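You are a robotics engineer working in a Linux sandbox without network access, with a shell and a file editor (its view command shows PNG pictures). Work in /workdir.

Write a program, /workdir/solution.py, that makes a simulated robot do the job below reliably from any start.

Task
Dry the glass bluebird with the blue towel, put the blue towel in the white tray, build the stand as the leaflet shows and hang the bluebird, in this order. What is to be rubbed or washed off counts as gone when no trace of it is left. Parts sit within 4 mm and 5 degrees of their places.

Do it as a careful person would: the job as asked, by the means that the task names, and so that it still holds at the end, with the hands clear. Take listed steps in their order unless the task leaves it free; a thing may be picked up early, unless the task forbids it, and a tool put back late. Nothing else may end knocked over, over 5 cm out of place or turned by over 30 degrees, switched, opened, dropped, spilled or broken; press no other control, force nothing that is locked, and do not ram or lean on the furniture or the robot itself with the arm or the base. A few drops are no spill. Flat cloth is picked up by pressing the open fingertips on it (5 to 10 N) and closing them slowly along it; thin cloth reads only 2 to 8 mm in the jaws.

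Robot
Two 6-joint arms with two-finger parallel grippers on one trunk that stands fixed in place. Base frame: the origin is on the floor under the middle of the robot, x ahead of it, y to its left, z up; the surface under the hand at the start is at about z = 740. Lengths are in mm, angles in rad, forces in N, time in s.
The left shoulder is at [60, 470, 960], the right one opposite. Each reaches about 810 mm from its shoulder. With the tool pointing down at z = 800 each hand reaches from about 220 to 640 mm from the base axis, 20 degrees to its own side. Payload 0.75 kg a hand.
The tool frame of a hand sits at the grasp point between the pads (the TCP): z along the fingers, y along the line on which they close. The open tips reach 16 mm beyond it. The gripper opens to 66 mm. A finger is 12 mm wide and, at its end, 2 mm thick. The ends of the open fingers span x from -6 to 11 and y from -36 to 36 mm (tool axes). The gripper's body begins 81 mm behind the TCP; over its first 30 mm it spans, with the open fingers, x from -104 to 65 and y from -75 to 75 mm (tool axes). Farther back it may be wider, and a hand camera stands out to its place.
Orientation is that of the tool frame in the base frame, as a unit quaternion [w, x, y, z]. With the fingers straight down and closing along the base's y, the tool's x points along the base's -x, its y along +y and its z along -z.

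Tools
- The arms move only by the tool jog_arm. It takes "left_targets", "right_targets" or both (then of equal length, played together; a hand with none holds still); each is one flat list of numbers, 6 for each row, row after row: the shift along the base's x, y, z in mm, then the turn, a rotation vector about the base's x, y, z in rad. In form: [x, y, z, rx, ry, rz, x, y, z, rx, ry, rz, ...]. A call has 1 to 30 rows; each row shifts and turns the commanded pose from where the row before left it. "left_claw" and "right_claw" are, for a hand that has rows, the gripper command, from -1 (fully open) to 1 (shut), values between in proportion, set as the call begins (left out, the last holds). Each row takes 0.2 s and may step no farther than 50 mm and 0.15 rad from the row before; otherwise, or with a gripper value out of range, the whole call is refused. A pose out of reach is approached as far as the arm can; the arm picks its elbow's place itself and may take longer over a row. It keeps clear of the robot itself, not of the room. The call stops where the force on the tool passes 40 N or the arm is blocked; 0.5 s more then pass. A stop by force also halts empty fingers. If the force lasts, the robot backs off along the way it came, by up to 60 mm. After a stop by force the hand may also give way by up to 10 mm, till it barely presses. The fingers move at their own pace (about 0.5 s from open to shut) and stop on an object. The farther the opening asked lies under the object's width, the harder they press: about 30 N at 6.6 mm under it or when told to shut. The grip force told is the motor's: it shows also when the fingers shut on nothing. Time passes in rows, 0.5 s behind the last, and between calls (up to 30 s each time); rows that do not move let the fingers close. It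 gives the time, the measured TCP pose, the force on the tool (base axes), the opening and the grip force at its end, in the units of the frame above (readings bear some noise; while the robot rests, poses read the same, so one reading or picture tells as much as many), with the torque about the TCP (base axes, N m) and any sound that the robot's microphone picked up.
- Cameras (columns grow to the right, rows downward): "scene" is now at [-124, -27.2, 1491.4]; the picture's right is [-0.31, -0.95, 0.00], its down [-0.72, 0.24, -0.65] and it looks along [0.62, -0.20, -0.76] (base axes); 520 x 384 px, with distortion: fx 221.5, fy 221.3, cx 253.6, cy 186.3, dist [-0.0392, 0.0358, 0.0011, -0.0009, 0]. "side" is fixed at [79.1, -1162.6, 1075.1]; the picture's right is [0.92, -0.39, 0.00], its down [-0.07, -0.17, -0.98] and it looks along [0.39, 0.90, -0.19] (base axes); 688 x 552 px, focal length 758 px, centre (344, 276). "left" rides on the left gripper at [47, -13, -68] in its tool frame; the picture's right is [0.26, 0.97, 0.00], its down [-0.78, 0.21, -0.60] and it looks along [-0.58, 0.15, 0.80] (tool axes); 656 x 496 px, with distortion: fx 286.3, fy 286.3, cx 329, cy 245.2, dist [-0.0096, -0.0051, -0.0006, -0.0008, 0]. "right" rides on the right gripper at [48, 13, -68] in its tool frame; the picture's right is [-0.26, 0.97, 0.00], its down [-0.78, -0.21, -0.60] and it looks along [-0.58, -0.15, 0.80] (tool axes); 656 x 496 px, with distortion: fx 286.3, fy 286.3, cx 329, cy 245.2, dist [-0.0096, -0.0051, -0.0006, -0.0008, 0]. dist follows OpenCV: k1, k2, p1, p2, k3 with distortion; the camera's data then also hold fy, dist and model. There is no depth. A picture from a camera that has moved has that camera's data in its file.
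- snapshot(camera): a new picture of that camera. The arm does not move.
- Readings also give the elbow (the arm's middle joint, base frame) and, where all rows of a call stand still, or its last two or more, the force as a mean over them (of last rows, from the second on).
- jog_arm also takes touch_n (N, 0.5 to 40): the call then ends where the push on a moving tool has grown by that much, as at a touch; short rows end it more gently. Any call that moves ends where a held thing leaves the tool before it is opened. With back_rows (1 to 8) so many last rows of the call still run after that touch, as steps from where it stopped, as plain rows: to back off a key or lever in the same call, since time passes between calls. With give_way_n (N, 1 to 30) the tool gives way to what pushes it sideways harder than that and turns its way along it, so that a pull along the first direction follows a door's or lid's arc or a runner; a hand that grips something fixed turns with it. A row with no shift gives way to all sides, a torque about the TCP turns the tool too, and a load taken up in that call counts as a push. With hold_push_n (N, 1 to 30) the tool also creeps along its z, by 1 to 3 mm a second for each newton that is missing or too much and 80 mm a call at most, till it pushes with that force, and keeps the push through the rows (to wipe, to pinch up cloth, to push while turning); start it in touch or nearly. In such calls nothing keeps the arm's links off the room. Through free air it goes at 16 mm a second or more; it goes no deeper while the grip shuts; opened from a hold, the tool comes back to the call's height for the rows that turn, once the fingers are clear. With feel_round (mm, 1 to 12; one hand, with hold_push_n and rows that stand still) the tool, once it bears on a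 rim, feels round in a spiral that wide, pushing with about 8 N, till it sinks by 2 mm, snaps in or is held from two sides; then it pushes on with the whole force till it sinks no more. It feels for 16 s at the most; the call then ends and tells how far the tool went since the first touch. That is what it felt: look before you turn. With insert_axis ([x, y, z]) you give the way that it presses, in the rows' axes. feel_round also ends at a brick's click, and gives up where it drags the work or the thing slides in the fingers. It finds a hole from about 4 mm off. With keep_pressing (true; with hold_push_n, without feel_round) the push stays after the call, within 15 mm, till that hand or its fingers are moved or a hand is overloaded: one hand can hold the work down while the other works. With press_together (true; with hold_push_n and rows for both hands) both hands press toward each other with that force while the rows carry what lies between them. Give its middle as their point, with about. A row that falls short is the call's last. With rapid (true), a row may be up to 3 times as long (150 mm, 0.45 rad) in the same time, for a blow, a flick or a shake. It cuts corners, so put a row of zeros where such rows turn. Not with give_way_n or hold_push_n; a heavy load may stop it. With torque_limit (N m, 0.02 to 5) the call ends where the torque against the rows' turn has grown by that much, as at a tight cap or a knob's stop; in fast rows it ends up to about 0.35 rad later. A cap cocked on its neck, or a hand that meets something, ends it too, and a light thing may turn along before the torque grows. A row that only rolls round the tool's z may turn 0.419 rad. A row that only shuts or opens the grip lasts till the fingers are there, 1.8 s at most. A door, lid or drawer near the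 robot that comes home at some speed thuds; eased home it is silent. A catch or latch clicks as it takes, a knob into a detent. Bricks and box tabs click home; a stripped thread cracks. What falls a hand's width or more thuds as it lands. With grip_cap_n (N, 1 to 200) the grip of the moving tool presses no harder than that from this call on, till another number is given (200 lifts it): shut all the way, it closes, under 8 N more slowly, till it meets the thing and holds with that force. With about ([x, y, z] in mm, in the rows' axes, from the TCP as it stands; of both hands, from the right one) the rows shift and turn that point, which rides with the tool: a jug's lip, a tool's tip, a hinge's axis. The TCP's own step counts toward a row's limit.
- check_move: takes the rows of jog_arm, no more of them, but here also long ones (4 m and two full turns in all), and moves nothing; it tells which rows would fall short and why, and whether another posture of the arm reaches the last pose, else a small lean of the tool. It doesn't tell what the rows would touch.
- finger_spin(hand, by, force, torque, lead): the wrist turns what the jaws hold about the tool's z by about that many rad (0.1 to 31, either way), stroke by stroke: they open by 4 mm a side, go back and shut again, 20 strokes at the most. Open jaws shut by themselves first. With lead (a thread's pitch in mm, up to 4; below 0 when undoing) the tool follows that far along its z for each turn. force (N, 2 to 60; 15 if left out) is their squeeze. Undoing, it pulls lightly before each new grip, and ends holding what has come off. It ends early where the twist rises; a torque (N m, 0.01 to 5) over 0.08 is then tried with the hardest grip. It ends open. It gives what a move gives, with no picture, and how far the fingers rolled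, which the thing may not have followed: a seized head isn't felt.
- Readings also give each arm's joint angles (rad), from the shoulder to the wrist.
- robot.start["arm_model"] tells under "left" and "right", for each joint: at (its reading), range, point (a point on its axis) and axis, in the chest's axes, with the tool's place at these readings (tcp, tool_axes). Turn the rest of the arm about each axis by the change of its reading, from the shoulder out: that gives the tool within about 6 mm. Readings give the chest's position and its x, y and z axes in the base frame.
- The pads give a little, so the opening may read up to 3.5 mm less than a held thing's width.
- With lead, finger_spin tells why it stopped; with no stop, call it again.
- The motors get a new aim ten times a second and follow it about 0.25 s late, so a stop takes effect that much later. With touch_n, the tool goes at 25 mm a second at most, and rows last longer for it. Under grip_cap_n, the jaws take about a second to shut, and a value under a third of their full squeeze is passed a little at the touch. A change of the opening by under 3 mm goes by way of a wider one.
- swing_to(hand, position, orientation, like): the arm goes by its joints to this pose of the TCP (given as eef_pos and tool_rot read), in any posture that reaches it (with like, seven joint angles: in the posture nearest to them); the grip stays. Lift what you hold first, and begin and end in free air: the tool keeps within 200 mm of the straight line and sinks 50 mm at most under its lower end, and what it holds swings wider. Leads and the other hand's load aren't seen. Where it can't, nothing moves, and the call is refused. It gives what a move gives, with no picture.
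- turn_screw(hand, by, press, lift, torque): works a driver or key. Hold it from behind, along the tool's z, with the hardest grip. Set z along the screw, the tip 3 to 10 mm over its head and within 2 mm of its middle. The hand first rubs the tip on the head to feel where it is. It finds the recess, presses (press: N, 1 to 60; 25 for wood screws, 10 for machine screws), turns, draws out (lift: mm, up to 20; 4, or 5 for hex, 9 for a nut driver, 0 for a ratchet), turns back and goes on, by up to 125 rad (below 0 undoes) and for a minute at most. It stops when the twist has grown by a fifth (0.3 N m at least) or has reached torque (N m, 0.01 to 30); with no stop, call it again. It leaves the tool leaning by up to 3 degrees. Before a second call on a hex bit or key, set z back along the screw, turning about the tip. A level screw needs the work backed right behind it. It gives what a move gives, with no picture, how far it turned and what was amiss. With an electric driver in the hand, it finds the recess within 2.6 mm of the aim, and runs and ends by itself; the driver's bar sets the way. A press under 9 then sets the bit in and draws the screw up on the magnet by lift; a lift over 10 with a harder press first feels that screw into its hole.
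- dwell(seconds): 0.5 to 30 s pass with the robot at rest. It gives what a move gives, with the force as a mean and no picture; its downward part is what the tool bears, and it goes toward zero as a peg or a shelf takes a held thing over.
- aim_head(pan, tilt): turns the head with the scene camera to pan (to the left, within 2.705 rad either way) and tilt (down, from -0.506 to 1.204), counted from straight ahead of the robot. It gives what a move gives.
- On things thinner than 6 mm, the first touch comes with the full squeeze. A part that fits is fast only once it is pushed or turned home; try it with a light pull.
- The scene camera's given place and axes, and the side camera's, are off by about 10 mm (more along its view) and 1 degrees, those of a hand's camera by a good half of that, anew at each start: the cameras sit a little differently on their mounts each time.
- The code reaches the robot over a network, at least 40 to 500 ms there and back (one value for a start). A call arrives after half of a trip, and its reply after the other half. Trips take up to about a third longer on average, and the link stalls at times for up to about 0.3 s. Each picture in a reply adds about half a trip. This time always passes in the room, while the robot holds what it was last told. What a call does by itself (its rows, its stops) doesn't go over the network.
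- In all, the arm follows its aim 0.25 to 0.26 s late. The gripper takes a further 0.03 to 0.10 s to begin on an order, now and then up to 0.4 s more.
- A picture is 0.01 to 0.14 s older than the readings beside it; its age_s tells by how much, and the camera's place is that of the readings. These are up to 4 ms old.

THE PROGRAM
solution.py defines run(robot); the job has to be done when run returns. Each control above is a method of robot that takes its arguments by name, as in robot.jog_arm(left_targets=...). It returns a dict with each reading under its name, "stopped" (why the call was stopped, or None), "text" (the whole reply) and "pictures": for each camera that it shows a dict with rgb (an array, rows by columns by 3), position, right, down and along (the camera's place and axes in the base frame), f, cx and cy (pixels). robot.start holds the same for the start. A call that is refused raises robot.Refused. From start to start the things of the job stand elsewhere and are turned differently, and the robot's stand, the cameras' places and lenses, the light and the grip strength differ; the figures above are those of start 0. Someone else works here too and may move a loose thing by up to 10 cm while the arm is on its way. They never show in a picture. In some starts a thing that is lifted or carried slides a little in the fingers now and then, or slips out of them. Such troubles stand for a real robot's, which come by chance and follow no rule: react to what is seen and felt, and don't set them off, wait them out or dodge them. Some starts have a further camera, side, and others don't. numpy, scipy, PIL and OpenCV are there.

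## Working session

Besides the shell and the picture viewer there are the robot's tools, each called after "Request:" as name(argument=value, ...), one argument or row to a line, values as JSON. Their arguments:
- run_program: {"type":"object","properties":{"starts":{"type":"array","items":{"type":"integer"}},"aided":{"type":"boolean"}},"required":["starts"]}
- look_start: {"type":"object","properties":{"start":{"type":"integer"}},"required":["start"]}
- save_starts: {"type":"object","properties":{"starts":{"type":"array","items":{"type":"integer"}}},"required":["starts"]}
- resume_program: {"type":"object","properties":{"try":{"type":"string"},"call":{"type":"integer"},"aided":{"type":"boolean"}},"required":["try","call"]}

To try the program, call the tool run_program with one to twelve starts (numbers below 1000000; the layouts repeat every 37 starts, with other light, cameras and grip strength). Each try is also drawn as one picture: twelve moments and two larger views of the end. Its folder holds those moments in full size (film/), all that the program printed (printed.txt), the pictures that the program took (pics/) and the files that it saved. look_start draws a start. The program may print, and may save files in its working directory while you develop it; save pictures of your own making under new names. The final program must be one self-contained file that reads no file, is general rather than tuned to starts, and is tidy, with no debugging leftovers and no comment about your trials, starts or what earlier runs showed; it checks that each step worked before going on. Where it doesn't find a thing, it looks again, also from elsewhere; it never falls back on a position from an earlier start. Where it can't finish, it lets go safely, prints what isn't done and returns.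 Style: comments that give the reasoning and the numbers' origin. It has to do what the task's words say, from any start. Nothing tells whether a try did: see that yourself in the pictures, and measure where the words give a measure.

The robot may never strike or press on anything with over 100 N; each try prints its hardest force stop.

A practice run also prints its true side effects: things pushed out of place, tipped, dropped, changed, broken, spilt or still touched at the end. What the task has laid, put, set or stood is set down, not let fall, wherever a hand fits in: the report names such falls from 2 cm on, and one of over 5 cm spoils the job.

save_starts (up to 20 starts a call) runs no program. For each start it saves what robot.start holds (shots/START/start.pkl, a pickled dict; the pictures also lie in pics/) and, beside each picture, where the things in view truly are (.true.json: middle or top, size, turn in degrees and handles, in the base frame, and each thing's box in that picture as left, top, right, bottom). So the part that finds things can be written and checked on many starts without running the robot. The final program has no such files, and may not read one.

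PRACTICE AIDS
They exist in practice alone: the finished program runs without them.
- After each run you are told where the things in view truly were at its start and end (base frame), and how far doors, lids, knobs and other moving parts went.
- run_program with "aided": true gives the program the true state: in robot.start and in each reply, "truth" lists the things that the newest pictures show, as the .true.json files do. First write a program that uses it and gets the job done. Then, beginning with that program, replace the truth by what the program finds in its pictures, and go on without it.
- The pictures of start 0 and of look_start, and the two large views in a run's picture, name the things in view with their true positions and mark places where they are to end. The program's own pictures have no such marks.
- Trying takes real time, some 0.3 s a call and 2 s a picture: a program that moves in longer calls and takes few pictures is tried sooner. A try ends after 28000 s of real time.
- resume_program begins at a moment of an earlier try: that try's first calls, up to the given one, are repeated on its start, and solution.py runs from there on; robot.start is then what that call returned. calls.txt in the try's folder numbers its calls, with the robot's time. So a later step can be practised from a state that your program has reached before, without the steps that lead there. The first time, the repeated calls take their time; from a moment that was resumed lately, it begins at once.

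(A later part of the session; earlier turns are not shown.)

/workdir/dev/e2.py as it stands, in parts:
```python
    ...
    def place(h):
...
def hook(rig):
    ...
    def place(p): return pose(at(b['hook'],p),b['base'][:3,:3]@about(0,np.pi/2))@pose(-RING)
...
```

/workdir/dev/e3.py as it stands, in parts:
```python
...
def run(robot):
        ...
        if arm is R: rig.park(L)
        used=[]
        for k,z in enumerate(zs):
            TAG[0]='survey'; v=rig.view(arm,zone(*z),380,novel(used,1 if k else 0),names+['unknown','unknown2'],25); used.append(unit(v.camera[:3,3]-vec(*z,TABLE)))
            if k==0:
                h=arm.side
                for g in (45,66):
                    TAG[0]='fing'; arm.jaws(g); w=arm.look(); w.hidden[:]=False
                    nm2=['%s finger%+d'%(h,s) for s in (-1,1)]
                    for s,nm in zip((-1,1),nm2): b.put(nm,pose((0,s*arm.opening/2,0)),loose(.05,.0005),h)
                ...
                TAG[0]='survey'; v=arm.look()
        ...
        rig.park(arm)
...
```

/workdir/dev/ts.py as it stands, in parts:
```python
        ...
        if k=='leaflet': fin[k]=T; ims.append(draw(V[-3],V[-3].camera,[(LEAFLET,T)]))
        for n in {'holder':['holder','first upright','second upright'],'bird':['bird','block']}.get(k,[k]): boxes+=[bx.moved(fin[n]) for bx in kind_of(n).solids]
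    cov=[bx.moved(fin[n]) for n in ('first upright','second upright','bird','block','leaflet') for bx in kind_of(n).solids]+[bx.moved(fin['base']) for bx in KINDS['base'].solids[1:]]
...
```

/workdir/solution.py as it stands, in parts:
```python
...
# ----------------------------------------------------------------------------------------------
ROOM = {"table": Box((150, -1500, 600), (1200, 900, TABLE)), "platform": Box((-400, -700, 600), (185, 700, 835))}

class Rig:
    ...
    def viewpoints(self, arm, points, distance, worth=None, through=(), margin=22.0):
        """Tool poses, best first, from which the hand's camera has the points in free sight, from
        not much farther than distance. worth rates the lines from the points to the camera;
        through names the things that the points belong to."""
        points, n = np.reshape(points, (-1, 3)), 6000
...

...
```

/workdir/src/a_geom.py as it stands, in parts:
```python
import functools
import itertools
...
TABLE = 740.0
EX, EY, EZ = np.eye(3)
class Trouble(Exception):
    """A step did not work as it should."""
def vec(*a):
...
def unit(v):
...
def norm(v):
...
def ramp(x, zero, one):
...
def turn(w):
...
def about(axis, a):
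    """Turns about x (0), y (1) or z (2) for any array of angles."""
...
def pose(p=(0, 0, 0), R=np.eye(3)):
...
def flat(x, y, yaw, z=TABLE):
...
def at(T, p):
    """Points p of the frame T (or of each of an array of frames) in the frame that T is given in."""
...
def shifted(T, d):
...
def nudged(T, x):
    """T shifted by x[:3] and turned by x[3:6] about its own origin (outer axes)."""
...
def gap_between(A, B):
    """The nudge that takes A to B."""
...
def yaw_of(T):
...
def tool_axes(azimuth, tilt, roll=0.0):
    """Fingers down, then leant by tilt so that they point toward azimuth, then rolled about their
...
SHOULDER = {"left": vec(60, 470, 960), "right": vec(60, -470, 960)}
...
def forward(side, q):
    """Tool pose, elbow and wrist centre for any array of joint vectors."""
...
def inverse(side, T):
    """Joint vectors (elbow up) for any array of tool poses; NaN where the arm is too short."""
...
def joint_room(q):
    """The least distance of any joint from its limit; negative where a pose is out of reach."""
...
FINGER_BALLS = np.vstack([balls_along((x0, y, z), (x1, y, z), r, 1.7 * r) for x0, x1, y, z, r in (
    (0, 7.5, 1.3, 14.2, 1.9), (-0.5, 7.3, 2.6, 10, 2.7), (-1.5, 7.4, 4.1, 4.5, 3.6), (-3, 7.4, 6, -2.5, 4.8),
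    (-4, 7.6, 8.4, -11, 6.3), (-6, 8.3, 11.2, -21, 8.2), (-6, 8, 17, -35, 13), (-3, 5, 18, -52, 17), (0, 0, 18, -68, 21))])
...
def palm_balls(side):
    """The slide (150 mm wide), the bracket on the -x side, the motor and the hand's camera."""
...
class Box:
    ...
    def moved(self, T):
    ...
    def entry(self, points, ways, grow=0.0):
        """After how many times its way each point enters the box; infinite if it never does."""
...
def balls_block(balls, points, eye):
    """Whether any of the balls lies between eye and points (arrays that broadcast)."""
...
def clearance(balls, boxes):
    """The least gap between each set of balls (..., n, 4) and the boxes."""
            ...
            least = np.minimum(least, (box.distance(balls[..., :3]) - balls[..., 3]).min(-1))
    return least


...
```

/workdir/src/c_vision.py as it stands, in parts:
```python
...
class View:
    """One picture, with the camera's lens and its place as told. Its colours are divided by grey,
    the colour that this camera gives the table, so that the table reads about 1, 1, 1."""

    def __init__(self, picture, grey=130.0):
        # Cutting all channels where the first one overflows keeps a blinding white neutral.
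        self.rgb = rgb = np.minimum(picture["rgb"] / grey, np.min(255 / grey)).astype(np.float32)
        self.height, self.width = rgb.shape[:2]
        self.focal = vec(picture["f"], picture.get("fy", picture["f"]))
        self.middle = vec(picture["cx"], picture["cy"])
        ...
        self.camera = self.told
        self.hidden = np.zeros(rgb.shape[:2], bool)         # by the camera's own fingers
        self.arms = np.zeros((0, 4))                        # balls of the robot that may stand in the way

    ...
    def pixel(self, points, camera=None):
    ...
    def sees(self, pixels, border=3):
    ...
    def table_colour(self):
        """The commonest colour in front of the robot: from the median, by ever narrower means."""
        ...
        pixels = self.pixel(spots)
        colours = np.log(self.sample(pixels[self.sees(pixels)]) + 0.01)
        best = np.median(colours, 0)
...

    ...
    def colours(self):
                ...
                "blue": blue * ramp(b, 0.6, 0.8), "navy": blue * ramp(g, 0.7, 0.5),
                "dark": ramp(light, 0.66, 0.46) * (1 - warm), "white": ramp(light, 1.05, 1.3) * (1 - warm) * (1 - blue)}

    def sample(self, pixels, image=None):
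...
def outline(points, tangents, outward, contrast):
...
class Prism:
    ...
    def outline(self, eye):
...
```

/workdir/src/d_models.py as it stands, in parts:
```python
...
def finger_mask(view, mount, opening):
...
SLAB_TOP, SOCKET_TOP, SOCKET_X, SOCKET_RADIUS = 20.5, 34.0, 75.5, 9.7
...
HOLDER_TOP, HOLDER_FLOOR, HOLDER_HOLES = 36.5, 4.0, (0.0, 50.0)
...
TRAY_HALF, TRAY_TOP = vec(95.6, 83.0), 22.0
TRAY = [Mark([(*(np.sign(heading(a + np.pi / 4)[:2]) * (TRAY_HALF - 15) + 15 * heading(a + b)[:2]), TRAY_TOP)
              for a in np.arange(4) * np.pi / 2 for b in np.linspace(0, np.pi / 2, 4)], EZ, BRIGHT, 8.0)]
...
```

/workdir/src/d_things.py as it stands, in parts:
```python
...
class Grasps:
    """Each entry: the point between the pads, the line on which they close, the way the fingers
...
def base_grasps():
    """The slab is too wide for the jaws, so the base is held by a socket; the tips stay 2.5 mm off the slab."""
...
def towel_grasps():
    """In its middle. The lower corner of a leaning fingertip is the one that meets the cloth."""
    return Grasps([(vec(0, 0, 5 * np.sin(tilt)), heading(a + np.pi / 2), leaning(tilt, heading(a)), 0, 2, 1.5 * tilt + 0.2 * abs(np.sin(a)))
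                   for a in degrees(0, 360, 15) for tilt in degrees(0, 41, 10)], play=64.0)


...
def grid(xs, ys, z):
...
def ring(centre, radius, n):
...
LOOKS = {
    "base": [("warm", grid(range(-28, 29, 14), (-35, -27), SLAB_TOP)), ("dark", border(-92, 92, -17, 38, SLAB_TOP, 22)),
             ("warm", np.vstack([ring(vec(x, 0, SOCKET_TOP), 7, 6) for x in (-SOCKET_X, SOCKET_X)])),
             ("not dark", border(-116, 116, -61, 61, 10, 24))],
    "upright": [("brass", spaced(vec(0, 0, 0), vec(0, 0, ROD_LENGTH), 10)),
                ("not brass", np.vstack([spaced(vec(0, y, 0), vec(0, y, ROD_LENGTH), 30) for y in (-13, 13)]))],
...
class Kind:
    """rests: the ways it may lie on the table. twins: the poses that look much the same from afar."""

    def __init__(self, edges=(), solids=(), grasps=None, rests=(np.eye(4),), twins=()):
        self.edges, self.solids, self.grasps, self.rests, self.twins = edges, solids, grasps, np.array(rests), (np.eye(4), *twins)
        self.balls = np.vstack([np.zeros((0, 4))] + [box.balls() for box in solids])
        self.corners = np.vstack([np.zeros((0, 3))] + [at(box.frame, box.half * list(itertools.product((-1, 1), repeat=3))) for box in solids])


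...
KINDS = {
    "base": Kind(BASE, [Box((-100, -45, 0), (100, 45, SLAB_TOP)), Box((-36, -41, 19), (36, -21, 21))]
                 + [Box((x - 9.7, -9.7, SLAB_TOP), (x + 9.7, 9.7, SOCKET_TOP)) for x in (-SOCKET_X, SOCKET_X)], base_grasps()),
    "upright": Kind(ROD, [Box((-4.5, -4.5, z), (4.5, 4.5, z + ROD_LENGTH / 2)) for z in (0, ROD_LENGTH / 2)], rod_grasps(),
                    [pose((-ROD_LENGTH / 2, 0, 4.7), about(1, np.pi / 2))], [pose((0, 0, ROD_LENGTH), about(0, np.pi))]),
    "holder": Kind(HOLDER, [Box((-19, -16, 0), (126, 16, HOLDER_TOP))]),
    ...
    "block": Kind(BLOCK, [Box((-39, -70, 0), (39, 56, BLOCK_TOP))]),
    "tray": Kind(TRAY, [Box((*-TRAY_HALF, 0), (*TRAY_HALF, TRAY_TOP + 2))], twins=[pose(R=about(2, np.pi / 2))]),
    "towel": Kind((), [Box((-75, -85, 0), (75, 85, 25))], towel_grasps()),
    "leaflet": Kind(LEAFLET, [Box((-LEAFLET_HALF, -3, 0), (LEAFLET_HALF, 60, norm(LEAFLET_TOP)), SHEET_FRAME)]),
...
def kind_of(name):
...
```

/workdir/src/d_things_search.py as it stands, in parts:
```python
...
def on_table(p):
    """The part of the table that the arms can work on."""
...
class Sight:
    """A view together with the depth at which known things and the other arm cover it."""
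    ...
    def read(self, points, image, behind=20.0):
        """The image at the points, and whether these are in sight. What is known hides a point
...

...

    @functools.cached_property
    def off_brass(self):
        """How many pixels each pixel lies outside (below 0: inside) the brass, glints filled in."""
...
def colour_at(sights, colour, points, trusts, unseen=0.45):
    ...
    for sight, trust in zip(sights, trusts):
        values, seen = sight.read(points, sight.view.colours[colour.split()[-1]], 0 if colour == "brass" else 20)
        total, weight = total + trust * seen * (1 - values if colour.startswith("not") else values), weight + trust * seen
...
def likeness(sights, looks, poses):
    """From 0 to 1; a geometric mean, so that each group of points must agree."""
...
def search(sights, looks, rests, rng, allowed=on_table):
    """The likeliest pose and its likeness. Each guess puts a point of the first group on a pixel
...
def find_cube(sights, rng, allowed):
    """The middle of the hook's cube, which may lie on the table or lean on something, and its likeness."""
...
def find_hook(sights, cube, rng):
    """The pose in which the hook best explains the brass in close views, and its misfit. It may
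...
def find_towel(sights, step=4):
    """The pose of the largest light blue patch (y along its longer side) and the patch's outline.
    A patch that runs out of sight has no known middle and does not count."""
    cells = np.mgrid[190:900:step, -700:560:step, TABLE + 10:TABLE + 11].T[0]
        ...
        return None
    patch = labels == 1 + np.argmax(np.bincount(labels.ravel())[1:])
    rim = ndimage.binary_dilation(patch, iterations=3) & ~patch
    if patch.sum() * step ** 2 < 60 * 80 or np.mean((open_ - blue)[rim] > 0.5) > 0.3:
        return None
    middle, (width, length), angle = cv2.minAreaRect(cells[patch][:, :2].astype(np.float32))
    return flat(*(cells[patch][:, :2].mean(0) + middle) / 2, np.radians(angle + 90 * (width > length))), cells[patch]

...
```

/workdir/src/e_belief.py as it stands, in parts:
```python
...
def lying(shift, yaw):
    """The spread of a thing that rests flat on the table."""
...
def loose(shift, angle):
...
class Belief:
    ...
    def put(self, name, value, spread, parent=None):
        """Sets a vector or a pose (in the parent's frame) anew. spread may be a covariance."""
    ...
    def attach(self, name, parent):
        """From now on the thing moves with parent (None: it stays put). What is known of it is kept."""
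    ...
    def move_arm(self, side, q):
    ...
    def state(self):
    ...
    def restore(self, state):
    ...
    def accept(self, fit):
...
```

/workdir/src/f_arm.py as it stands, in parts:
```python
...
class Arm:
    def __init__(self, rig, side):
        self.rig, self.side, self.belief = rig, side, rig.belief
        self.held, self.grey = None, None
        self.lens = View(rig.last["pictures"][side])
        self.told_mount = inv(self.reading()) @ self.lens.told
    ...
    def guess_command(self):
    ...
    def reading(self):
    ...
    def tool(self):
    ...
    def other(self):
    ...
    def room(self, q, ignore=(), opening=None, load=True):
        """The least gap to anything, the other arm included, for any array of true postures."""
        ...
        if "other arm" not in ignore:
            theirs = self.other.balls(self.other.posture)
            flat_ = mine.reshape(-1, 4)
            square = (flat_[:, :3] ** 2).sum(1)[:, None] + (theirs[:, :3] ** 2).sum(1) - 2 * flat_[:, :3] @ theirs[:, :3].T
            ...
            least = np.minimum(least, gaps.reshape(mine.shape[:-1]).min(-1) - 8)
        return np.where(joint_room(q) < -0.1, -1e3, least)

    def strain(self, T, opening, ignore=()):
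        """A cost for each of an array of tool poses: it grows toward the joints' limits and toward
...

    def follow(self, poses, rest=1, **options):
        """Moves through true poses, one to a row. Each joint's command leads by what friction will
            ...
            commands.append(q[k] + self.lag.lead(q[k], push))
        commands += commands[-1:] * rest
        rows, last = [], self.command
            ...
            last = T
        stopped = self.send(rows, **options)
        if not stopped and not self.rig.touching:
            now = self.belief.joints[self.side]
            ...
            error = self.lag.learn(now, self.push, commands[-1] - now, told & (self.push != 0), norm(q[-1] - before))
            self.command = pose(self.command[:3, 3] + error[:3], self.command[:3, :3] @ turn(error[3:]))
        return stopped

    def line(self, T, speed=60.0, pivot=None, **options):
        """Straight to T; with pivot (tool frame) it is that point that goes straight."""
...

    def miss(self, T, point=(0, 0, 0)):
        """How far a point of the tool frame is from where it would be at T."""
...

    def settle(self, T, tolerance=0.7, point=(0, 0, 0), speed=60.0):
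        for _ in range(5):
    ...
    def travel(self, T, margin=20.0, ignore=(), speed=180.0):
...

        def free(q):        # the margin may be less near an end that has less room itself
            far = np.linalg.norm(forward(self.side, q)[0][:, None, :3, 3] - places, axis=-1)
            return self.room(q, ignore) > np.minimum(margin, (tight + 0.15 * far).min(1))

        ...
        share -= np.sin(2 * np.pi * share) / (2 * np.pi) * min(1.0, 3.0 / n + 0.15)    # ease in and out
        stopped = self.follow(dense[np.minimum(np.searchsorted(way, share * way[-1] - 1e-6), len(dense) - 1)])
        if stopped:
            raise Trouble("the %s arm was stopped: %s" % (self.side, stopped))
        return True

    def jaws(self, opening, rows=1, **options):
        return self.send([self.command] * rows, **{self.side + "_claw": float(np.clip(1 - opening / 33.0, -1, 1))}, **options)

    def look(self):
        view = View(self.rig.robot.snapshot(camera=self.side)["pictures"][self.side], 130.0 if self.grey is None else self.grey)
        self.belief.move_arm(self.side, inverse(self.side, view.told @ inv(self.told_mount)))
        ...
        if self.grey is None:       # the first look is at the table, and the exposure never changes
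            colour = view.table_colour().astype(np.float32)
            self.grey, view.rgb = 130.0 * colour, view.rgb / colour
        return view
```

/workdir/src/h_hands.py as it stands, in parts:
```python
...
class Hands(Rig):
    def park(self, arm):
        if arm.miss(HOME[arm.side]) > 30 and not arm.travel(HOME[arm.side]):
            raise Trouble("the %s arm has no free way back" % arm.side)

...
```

View /workdir/dev/m.png

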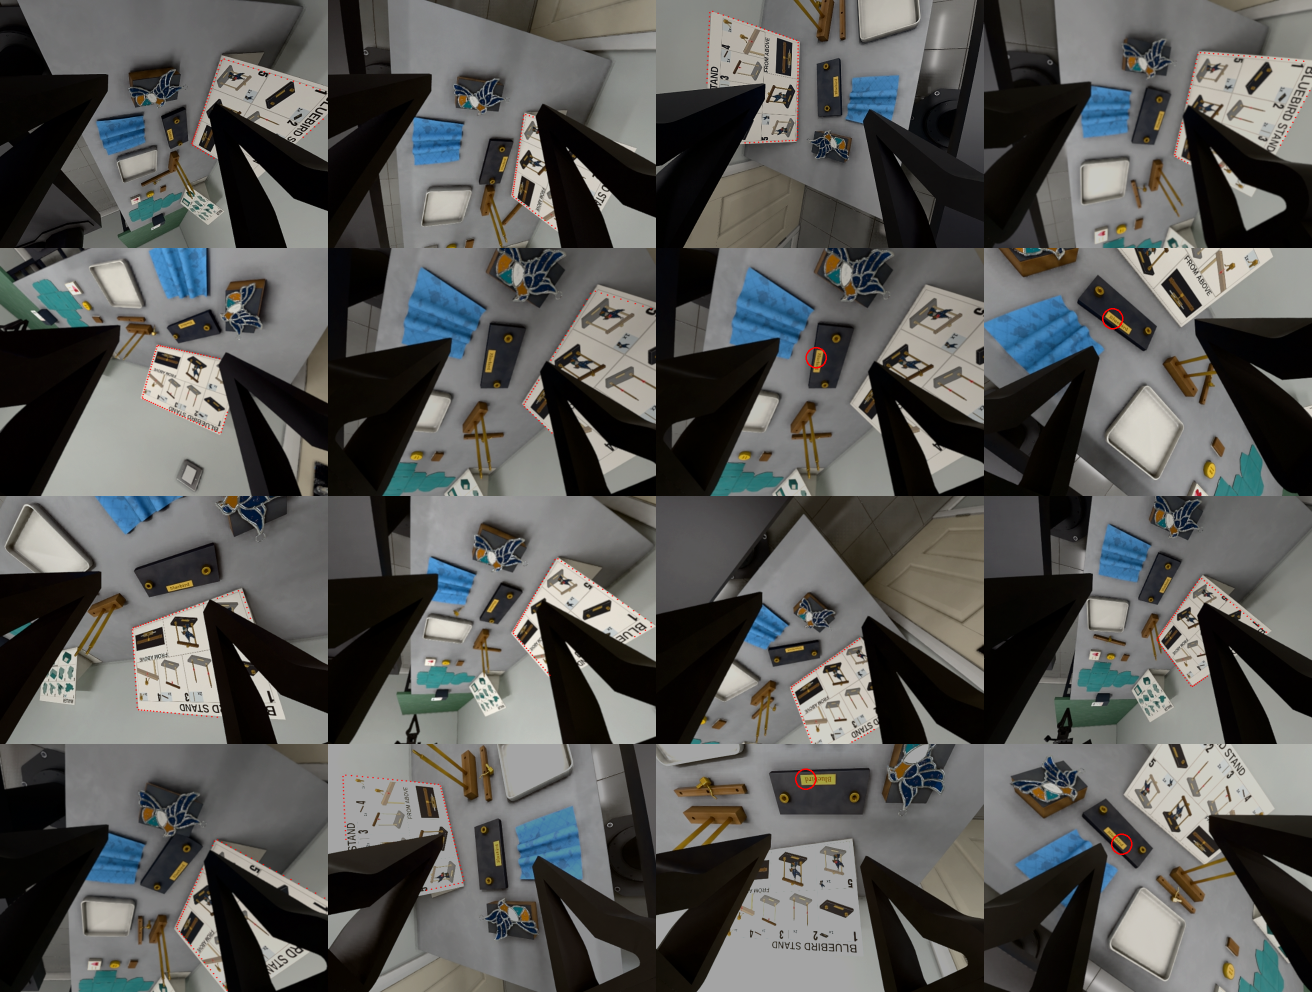

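```bash
cd /workdir && python3 - <<'E'
def sub(f,a,b,n=1):
    s=open(f).read(); assert s.count(a)>=1,(f,a); open(f,'w').write(s.replace(a,b) if n==0 else s.replace(a,b,n))
sub('src/d_things_search.py',', 0 if colour == "brass" else 20)',')')
# white balance
sub('src/c_vision.py','''    """One picture, with the camera's lens and its place as told. Its colours are divided by grey,
    the colour that this camera gives the table, so that the table reads about 1, 1, 1."""

    def __init__(self, picture, grey=130.0):
        # Cutting all channels where the first one overflows keeps a blinding white neutral.
        self.rgb = rgb = np.minimum(picture["rgb"] / grey, np.min(255 / grey)).astype(np.float32)
        self.height, self.width = rgb.shape[:2]
''','''    """One picture, with the camera's lens and its place as told."""

    def __init__(self, picture):
        self.rgb = np.asarray(picture["rgb"], np.float32)
        self.height, self.width = self.rgb.shape[:2]
''')
sub('src/c_vision.py','np.zeros(rgb.shape[:2], bool)         #','np.zeros(self.rgb.shape[:2], bool)    #')
sub('src/c_vision.py','''    @functools.cached_property
    def colours''','''    def balance(self, grey):
        """Divides by the table's colour, so that the table reads 1, 1, 1. Cutting all channels where
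        the first one overflows keeps a blinding white neutral."""
        self.rgb = np.minimum(self.rgb / grey, np.min(255 / grey)).astype(np.float32)

    @functools.cached_property
    def colours''')
sub('src/c_vision.py','''"white": ramp(light, 1.05, 1.3) *''','''"white": ramp(light, 1.03, np.clip(0.97 * light.max(), 1.1, 1.3)) *''')
sub('src/c_vision.py','np.log(self.sample(pixels[self.sees(pixels)]) + 0.01)','np.log(self.sample(pixels[self.sees(pixels)]) + 1.0)')
sub('src/f_arm.py','''["pictures"][self.side], 130.0 if self.grey is None else self.grey)''','''["pictures"][self.side])''')
sub('src/f_arm.py','''            colour = view.table_colour().astype(np.float32)
            self.grey, view.rgb = 130.0 * colour, view.rgb / colour
''','''            self.grey = view.table_colour()
        view.balance(self.grey)
''')
sub('src/f_arm.py','''        self.held, self.grey = None, None
''','''        self.held, self.least_gap, self.grey = None, 0.0, None
        self.way_on, self.way_back = [], []         # tool poses that it is about to pass, and that lead out of touch
''')
sub('src/f_arm.py','''            theirs = self.other.balls(self.other.posture)
''','''            theirs = self.other.balls(inverse(self.other.side, np.array([self.other.tool, *self.other.way_on]))).reshape(-1, 4)
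            theirs = theirs[np.isfinite(theirs).all(1)]
''')
sub('src/f_arm.py','''        return np.where(joint_room(q) < -0.1, -1e3, least)''','''        return least''')
s=open('src/f_arm.py').read()
a=s.index('    def strain('); b=s.index('    def follow(')
s=s[:a]+'''    def strain(self, T, opening, ignore=(), slack=0.0):
        """A cost for each of an array of tool poses: it grows toward the joints' limits and toward
        things near the fingers or the arm, and is infinite where the empty hand cannot be."""
        q = inverse(self.side, T)
        bend, palm = joint_room(q) + 0.02 * slack, palm_balls(self.side)
        cost, ok = np.full(bend.shape, np.inf), bend > 0.03
        ok &= (T[..., 2, :3] @ palm[:, :3].T + T[..., 2, 3:] - palm[:, 3]).min(-1) > TABLE
        if ok.any():
            _, first, again = np.unique(np.round(q[ok], 4), axis=0, return_index=True, return_inverse=True)
            balls, n = self.balls(q[ok][first], opening, load=False), 2 * len(FINGER_BALLS)
            boxes = self.rig.obstacles(ignore)
            fingers, rest = (clearance(part, boxes)[again.ravel()] + slack for part in (balls[:, :n], balls[:, n:]))
            cost[ok] = np.where((fingers > 0) & (rest > 3), 0.25 / (bend[ok] + 0.1) + 1 / (np.abs(fingers) + 0.7) + 8 / (np.abs(rest) + 3), np.inf)
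        return cost

    def send(self, commands, **options):
        """Plays commanded poses. It is a trouble if the arm is stopped or loses what it holds."""
        for k in range(0, len(commands), 30):
            rows = []
            for T in commands[k:k + 30]:
                rows += [float(x) for x in gap_between(self.command, T)]
                self.command = T
            try:
                reply = self.rig.call("jog_arm", **{self.side + "_targets": rows}, **options)
                stopped = reply["stopped"] or ("out of reach" if "out of reach" in reply["text"] else None)
            except self.rig.robot.Refused as refusal:
                stopped = str(refusal)
            if stopped or "hold_push_n" in options:
                self.guess_command()
            self.rig.check_grips()
            if stopped and "feel_round" not in options:
                raise Trouble("the %s arm was stopped: %s" % (self.side, stopped))

'''+s[b:]
s=s.replace('''        stopped = self.send(rows, **options)
        if not stopped and not self.rig.touching:''','''        self.send(rows)
        if not self.rig.touching:''').replace('''    def follow(self, poses, rest=1, **options):''','''    def follow(self, poses):''').replace("commands[-1:] * rest","commands[-1:]")
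s=s.replace('''turn(error[3:]))
        return stopped
''','''turn(error[3:]))
''')
a=s.index('    def line('); b=s.index('    def miss(')
s=s[:a]+'''    def line(self, *poses, speed=40.0):
        """In straight lines through the poses, at about that many mm a second."""
        rows = []
        for start, end in zip((self.tool, *poses), poses):
            d = gap_between(start, end)
            n = int(max(norm(d[:3]), 150 * norm(d[3:])) / (0.2 * speed)) + 1
            rows += [nudged(start, d * (k + 1) / n) for k in range(n)]
        self.follow(rows)

'''+s[b:]
a=s.index('    def settle('); b=s.index('        def free(q)')
s=s[:a]+'''    def settle(self, T, tolerance=0.8, point=(0, 0, 0)):
        for _ in range(3):
            self.line(T, speed=25)
            if self.miss(T, point) < tolerance:
                break

    def travel(self, T, margin=20.0, speed=180.0):
        """To T through free air; tells whether there was a way."""
        start, goal = self.posture, inverse(self.side, T)
        if joint_room(goal) < -0.05:
            return False
        ends = np.array([start, goal])
        tight, places = self.room(ends) - 1.5, forward(self.side, ends)[0][:, :3, 3]
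        if tight[1] < -1.5:
            return False

'''+s[b:]
s=s.replace("return self.room(q, ignore) > np.minimum","return self.room(q) > np.minimum")
s=s.replace('''        stopped = self.follow(dense[np.minimum(np.searchsorted(way, share * way[-1] - 1e-6), len(dense) - 1)])
        if stopped:
            raise Trouble("the %s arm was stopped: %s" % (self.side, stopped))
''','''        self.way_back = []
        self.follow(dense[np.minimum(np.searchsorted(way, share * way[-1] - 1e-6), len(dense) - 1)])
''')
s=s.replace('''    def jaws(self, opening, rows=1, **options):
        return self.send([self.command] * rows, **{self.side + "_claw": float(np.clip(1 - opening / 33.0, -1, 1))}, **options)''','''    def jaws(self, opening):
        self.send([self.command], **{self.side + "_claw": float(np.clip(1 - opening / 33.0, -1, 1))})''')
open('src/f_arm.py','w').write(s)
sub('src/d_things.py','''    """rests: the ways it may lie on the table. twins: the poses that look much the same from afar."""

    def __init__(self, edges=(), solids=(), grasps=None, rests=(np.eye(4),), twins=()):
        self.edges, self.solids, self.grasps, self.rests, self.twins = edges, solids, grasps, np.array(rests), (np.eye(4), *twins)
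''','''    """rests: the ways it may lie on the table. twins: the poses that look much the same from afar.
    covers: the solids whose colours might be taken for another thing's."""

    def __init__(self, edges=(), solids=(), grasps=None, rests=(np.eye(4),), twins=(), covers=slice(None)):
        self.edges, self.solids, self.grasps, self.rests, self.twins = edges, solids, grasps, np.array(rests), (np.eye(4), *twins)
        self.covers = solids[covers]
''')
sub('src/d_things.py',"for x in (-SOCKET_X, SOCKET_X)], base_grasps()),","for x in (-SOCKET_X, SOCKET_X)], base_grasps(), covers=slice(1, None)),")
sub('src/d_things.py','''Kind(TRAY, [Box((*-TRAY_HALF, 0), (*TRAY_HALF, TRAY_TOP + 2))], twins=[pose(R=about(2, np.pi / 2))]),''',
'''Kind(TRAY, [Box((-96, -83, 0), (96, 83, 4))] + [Box((x - 5, -83, 0), (x + 5, 83, 24)) for x in (-91, 91)]
                 + [Box((-96, y - 5, 0), (96, y + 5, 24)) for y in (-78, 78)], twins=[pose(R=about(2, np.pi / 2))], covers=slice(0)),''')
sub('src/d_things.py',"(75, 85, 25))], towel_grasps()),","(75, 85, 20))], towel_grasps(), covers=slice(0)),")
sub('src/d_things.py','''    """In its middle. The lower corner of a leaning fingertip is the one that meets the cloth."""
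    return Grasps([(vec(0, 0, 5 * np.sin(tilt)),''','''    """In its middle, with the lower corner of the fingertips 4 mm over what it lies on."""
    return Grasps([(vec(0, 0, 4 + 5 * np.sin(tilt)),''')
E
cat > src/g_rig.py <<'E'


# ----------------------------------------------------------------------------------------------
# The robot as a whole: what stands in its way, and looking
# ----------------------------------------------------------------------------------------------
HOME = {"left": pose((300, 400, 1050), tool_axes(0, 0)), "right": pose((300, -560, 1050), tool_axes(0, 0))}
ROOM = {"table": Box((150, -1500, 600), (1200, 900, TABLE)), "platform": Box((-400, -700, 600), (185, 700, 835))}
# Until the table has been surveyed, anything as tall as an upright may stand on it, and a leaflet at its back.
UNSEEN = {"unseen": Box((200, -1500, 600), (1200, 900, TABLE + 215)), "unseen back": Box((590, -1500, 600), (1200, 900, TABLE + 275))}
# Overlapping patches that cover each arm's part of the table, from the middle outward.
ZONES = {"right": [(530, -20), (460, -250), (640, -330), (520, -470)], "left": [(530, 0), (440, 190), (640, 20)]}
RODS = ("first upright", "second upright")
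# What a thing may lie on or against; these must not mask it in a search.
PARTNERS = {"bird": ("block",), "holder": RODS, "upright": ("holder", "bar"), "bar": ("hook",), "hook": ("bar", "holder"),
            "towel": ("base", "bird", "block", "bar", "holder", "hook")}


def patch(centre, half_x, half_y):
    return grid((-half_x, 0, half_x), (-half_y, 0, half_y), 0) + centre


def steep_and_new(eyes, centre, weight=1.0):
    """Rates lines of sight: from above, and from where none of the eyes has been."""
    used = [unit(eye - centre) for eye in eyes]
    return lambda lines: 2 * unit(lines)[:, 2] + weight * np.min([np.linalg.norm(unit(lines) - u, axis=1) for u in used] + [np.full(len(lines), 0.7)], 0)


class Rig:
    def __init__(self, robot):
        self.robot, self.last = robot, robot.start
        self.rng, self.belief, self.touching = np.random.default_rng(1), Belief(), False
        self.room, self.lost, self.kept = dict(ROOM), set(), 0
        self.low, self.high = np.full(2, 1e4), np.full(2, -1e4)     # the bounds of where the job's things were seen
        self.arms = self.left, self.right = Arm(self, "left"), Arm(self, "right")

    def call(self, name, **arguments):
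        self.last = getattr(self.robot, name)(**arguments)
        for arm in self.arms:
            q = inverse(arm.side, arm.reading())
            if np.isfinite(q).all():
                self.belief.move_arm(arm.side, q)
        return self.last

    def lose(self, name):
        """The thing is not where it was. Its old place only tells where to begin to look."""
        self.belief.attach(name, None)
        self.lost.add(name)

    def check_grips(self):
        for arm in self.arms:
            if arm.held and arm.opening < arm.least_gap:
                name, arm.held = arm.held, None
                self.lose(name)
                raise Trouble("the %s slipped out of the %s hand" % (name, arm.side))

    def things(self):
        return [name for name in self.belief.value if name.split()[-1] in KINDS and kind_of(name).solids and name not in self.lost]

    def obstacles(self, ignore=()):
        boxes = [box for name, box in self.room.items() if name not in ignore]
        if "unseen" not in self.room:       # other people's things lie to the right of the job's, and a leaflet stands behind them
            boxes += [Box((150, -1500, 600), (1200, self.low[1] - 25, TABLE + 22)), Box((590, -1500, 600), (1200, self.low[1] - 110, TABLE + 275))]
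        for name in self.things():
            if name not in ignore and name not in (self.left.held, self.right.held):
                boxes += [box.moved(self.belief[name]) for box in kind_of(name).solids]
        return boxes

    @contextlib.contextmanager
    def reserving(self, placed):
        """Counts things as if they stood at these places too; placed holds (name, pose)."""
        before = self.room
        self.room = {**before, **{(len(before), k, j): box.moved(T) for k, (name, T) in enumerate(placed) for j, box in enumerate(kind_of(name).solids)}}
        try:
            yield
        finally:
            self.room = before

    def park(self, arm):
        if arm.miss(HOME[arm.side]) > 30 and not any(arm.travel(HOME[arm.side], margin) for margin in (25, 12, 5)):
            raise Trouble("the %s arm has no free way back" % arm.side)

    def viewpoints(self, arm, points, distance, worth, through, margin):
        """Tool poses, best first, from which the hand's camera has the points in free sight, from
        not much farther than distance. worth rates the lines from the points to the camera;
        through names the things that the points belong to."""
        n, mount, lens = 6000, self.belief.value[arm.side + " camera"], arm.lens
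        lens.hidden = finger_mask(lens, mount, arm.opening)
        # Draw the tool's axes about the outward direction, and the spot in the picture.
        out = points.mean(0) - SHOULDER[arm.side]
        R = tool_axes(np.arctan2(out[1], out[0]) + self.rng.normal(size=n) * 0.9, self.rng.uniform(-0.3, 1.9, n), self.rng.uniform(-2.9, 2.9, n))
        spot = self.rng.uniform((-0.55, -0.6, 1), (0.55, 0.4, 1), (n, 3))
        far = distance * np.exp(self.rng.uniform(0, 0.8, n))
        sight = (R @ (unit(spot) @ mount[:3, :3].T)[..., None])[..., 0] * far[:, None]
        T = pose(points.mean(0) - sight - R @ mount[:3, 3], R)
        q = inverse(arm.side, T)
        keep = (joint_room(q) > 0.06) & (sight[:, 2] < 0.25 * far)
        T, q, sight, far = T[keep], q[keep], sight[keep], far[keep]
        cameras = T @ mount
        eyes = cameras[:, None, :3, 3]
        pixels = lens.pixel((points - eyes) @ cameras[:, :3, :3], np.eye(4))
        seen = np.all([lens.sees(pixels + d) for d in ((25, 0), (-25, 0), (0, 25), (0, -25))], 0)
        seen &= ~balls_block(arm.other.balls(arm.other.posture, load=False), points, eyes)
        for name in set(self.things()) - set(through):
            for box in kind_of(name).solids:
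                seen &= box.moved(self.belief[name]).entry(points, eyes - points) > 1
        score = 4 * seen.mean(1) - np.log(far / distance) - 0.12 * np.linalg.norm(q - arm.posture, axis=1) + worth(-sight)
        best = [k for k in np.argsort(-score)[:600] if seen[k].any()]
        for k in range(0, len(best), 50):
            yield from T[best[k:k + 50]][arm.room(q[best[k:k + 50]]) > margin]

    def view(self, arm, points, distance, worth, through, margin=22.0):
        for T in itertools.islice(self.viewpoints(arm, points, distance, worth, through, margin), 0, 60, 12):
            if arm.travel(T, margin):
                return arm.look()
        return None

    def keep(self, view):
        """Gives a view its own camera pose in the belief, so that it serves after the arm has moved
        on. The last ten are kept."""
        name, self.kept = "view %d" % (self.kept % 10), self.kept + 1
        self.belief.put(name, np.eye(4), np.zeros(6), view.name)
        self.belief.attach(name, None)
        view.name = name
        return view

    def overview(self, points, distance, earlier=(), novelty=1.0, arm=None):
        """A kept view of points on the table, by that arm or else by the nearer free one."""
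        centre = points.mean(0)
        arms = [arm] if arm else sorted((a for a in self.arms if not a.held), key=lambda a: norm(centre - SHOULDER[a.side]))
        for arm in arms:
            if not arm.other.held and norm(arm.other.tool[:2, 3] - centre[:2]) < 380:
                self.park(arm.other)
            arm.jaws(66)
            worth = steep_and_new([view.camera[:3, 3] for view in earlier], centre, novelty)
            view = self.view(arm, points, distance, worth, set(self.things()) - {"leaflet"}, 25)
            if view is not None:
                return [self.keep(view)]
        return []

    def edge_fit(self, views, name, tries=2, found=None):
        return self.belief.fit(views, [name], [other for other in self.things() if other != name], tries, self.rng, found)

    def trusted(self, fit, share=0.5):
        """Corrects the belief by a fit if enough of the edges were where they should be."""
        good = bool(fit.count >= 12 and fit.share > share and fit.surprise < 40)
        if good:
            self.belief.accept(fit)
        return good

    def match(self, view, name, tries=2):
        return self.trusted(self.edge_fit([view], name, tries))

    def sights(self, views, name):
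        masks = set(self.things()) - {name, *PARTNERS.get(name.split()[-1], ())}
        for view in views:
            view.camera = self.belief[view.name]
        return [Sight(view, [box.moved(self.belief[other]) for other in masks for box in kind_of(other).covers]) for view in views]

    def note(self, name):
        self.lost.discard(name)
        if name != "leaflet":
            corners = at(self.belief[name], kind_of(name).corners)[:, :2]
            self.low, self.high = np.minimum(self.low, corners.min(0)), np.maximum(self.high, corners.max(0))

    def adopt(self, views, name, poses, spread, share):
        """Starts the thing anew at whichever of the poses its edges bear out best, if any."""
        before, best = self.belief.state(), None
        for T in poses:
            self.belief.put(name, T, spread)
            fit = self.edge_fit(views, name, 4, T)
            if best is None or fit.score > best[0].score:
                best = fit, self.belief.state()
        self.belief.restore(best[1])
        if not self.trusted(best[0], share):
            self.belief.restore(before)
            return False
        self.note(name)
        return True

    def spot(self, views, name):
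        """Finds a thing in the views, also where someone has moved it; tells whether it did."""
        known, kind = name in self.things(), kind_of(name)
        stay = self.edge_fit(views, name, 4) if known else None
        if name == "hook" or (known and self.belief.parent[name]):      # a search in one view cannot tell their poses
            return known and self.trusted(stay, 0.55)
        sights, looks = self.sights(views, name), LOOKS[name.split()[-1]]
        found, value = search(sights, looks, kind.rests, self.rng)
        if value > 0.72 and not (known and likeness(sights, looks, self.belief[name][None])[0] > value - 0.06):
            share = max(0.6, stay.share + 0.1 if known else 0)
            if known and self.trusted(self.edge_fit(views, name, 2, found), share):       # it was the arm that was off
                return True
            if self.adopt(views, name, [found @ twin for twin in kind.twins], lying(40, 0.2), share):
                return True
        return known and self.trusted(stay, 0.55)

    def spot_towel(self, views):
        found = find_towel(self.sights(views, "towel"))
        if found is None:
            return False
        self.belief.put("towel", shifted(found, (self.support(found[:3, 3], "towel") - TABLE) * EZ), lying(5, 0.1))
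        self.note("towel")
        return True

    def support(self, point, name):
        """The height of what the open fingertips would meet about that point."""
        above = ring(point, 30, 8) * (1, 1, 0) + (TABLE + 70) * EZ
        return TABLE + 70 - min(box.entry(above, 0 * above - EZ).min() for box in self.obstacles((name, *RODS)))

    def spot_hook(self, views):
        """Brass lumps in the views are looked at from near by, till one proves to be the hook."""
        sights, tried = self.sights(views, "hook"), [np.zeros(3)]
        for _ in range(3):
            cube, value = find_cube(sights, self.rng, lambda p: on_table(p) & (np.linalg.norm(p[..., None, :] - tried, axis=-1).min(-1) > 40))
            if value < 0.6:
                break
            tried.append(cube)
            close = []
            for distance in (150, 120, 120):
                close += self.overview(patch(cube, 25, 25), distance, close, 3.0)
                near = self.sights(close, "hook")
                better, value = find_cube(near, self.rng, lambda p: np.linalg.norm(p - tried[-1], axis=-1) < 45)
                if value < 0.6:
                    break
                cube = better
                if len(close) > 1:
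                    T, misfit = find_hook(near, cube, self.rng)
                    if misfit < 2.2 and self.adopt(close, "hook", [T], loose(10, 0.15), 0.62):
                        return True
        return False

    def find(self, views, name):
        if name == "towel":
            return self.spot_towel(views)
        return self.spot(views, name) or (name == "hook" and self.spot_hook(views))

    def locate(self, name):
        """Looks for a thing at its last place, then about it, then all over the table."""
        places = [(patch(vec(x, y, TABLE), 130, 180), 380) for zones in ZONES.values() for x, y in zones]
        if name in self.belief.value:
            corners = at(self.belief[name], kind_of(name).corners)
            centre, half = corners.mean(0), np.ptp(corners, axis=0) / 2
            below = vec(*centre[:2], TABLE)
            places.sort(key=lambda place: norm(place[0].mean(0) - below))
            places = [(patch(below, 150, 150), 330)] * 2 + places
            if name not in self.lost:
                places.insert(0, (patch(centre, half[0] + 10, half[1] + 10), 110 + 0.9 * norm(half)))
        views = []
        for points, distance in places:
            views += self.overview(points, distance, views[-2:])
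            views = [view for view in views if view.name != "view %d" % (self.kept % 10)][-4:]
            if views and self.find(views, name):
                return
            if name in self.things() and not self.belief.parent[name]:
                self.lose(name)
        raise Trouble("the %s was not found" % name)

    def calibrate(self, arm):
        """The fingers in their own camera's picture tell where that camera really sits."""
        names, good = ["%s finger%+d" % (arm.side, s) for s in (-1, 1)], []
        for opening in (45, 66):
            arm.jaws(opening)
            view = arm.look()
            view.hidden[:] = False
            for s, name in zip((-1, 1), names):
                self.belief.put(name, pose((0, s * arm.opening / 2, 0)), loose(0.05, 0.0005), arm.side)
            good.append(self.trusted(self.belief.fit([view], names, (), 6, self.rng), 0.6))
        return all(good)

    def survey(self):
        """Both hands look over the table from above. The base is easy to tell in a single view, so
        it calibrates the arms; the other things are then sought in all the views together."""
        self.room.update(UNSEEN)
        belief, calibrated, views = self.belief, set(), []
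        wanted = ("base", "leaflet", "holder", "bird", "tray", "bar", "towel")
        for _ in range(3):
            earlier, views = views, []
            for arm in (self.left, self.right):
                self.park(arm.other)
                for x, y in ZONES[arm.side]:
                    points = patch(vec(x, y, TABLE), 130, 180)
                    view = self.view(arm, points, 380, steep_and_new([v.camera[:3, 3] for v in earlier + views], points.mean(0)), wanted, 25)
                    if view is not None:
                        if arm not in calibrated and self.calibrate(arm):
                            calibrated.add(arm)
                            view = arm.look()
                        self.spot([view], "base")
                        views.append(self.keep(view))
            for name in wanted:
                if name not in belief.value and self.find(views, name):
                    if name == "bird":
                        belief.put("block", flat(*belief[name][:2, 3], yaw_of(belief[name])), lying(2, 0.02))
                    for rod, x in zip(RODS, HOLDER_HOLES[::-1]) if name == "holder" else ():
                        belief.put(rod, pose((x, 0, HOLDER_FLOOR)), vec(0.7, 0.7, 0.3, 0.012, 0.012, 0.001), "holder")
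            if len(calibrated) == 2 and all(name in belief.value for name in wanted):
                break
        else:
            raise Trouble("not found: " + ", ".join(name for name in wanted if name not in belief.value))
        self.room = dict(ROOM)
        if not self.spot_hook(views):
            self.locate("hook")
E
sed -i 's/^import functools/import contextlib\nimport functools/' src/a_geom.py
python3 - <<'E'
s=open('/workdir/src/d_things_search.py').read()
s=s.replace('''(y along its longer side) and the patch's outline.
    A patch that runs out of sight has no known middle and does not count."""''','''(y along its longer side). A patch that runs out
    of sight has no known middle and does not count."""''').replace("(width > length))), cells[patch]","(width > length)))")
s=s.replace("    patch = labels","    cloth = labels").replace("binary_dilation(patch, iterations=3) & ~patch","binary_dilation(cloth, iterations=3) & ~cloth").replace("patch.sum()","cloth.sum()").replace("cells[patch]","cells[cloth]")
open('/workdir/src/d_things_search.py','w').write(s)
E
```

```text
(no output)
```

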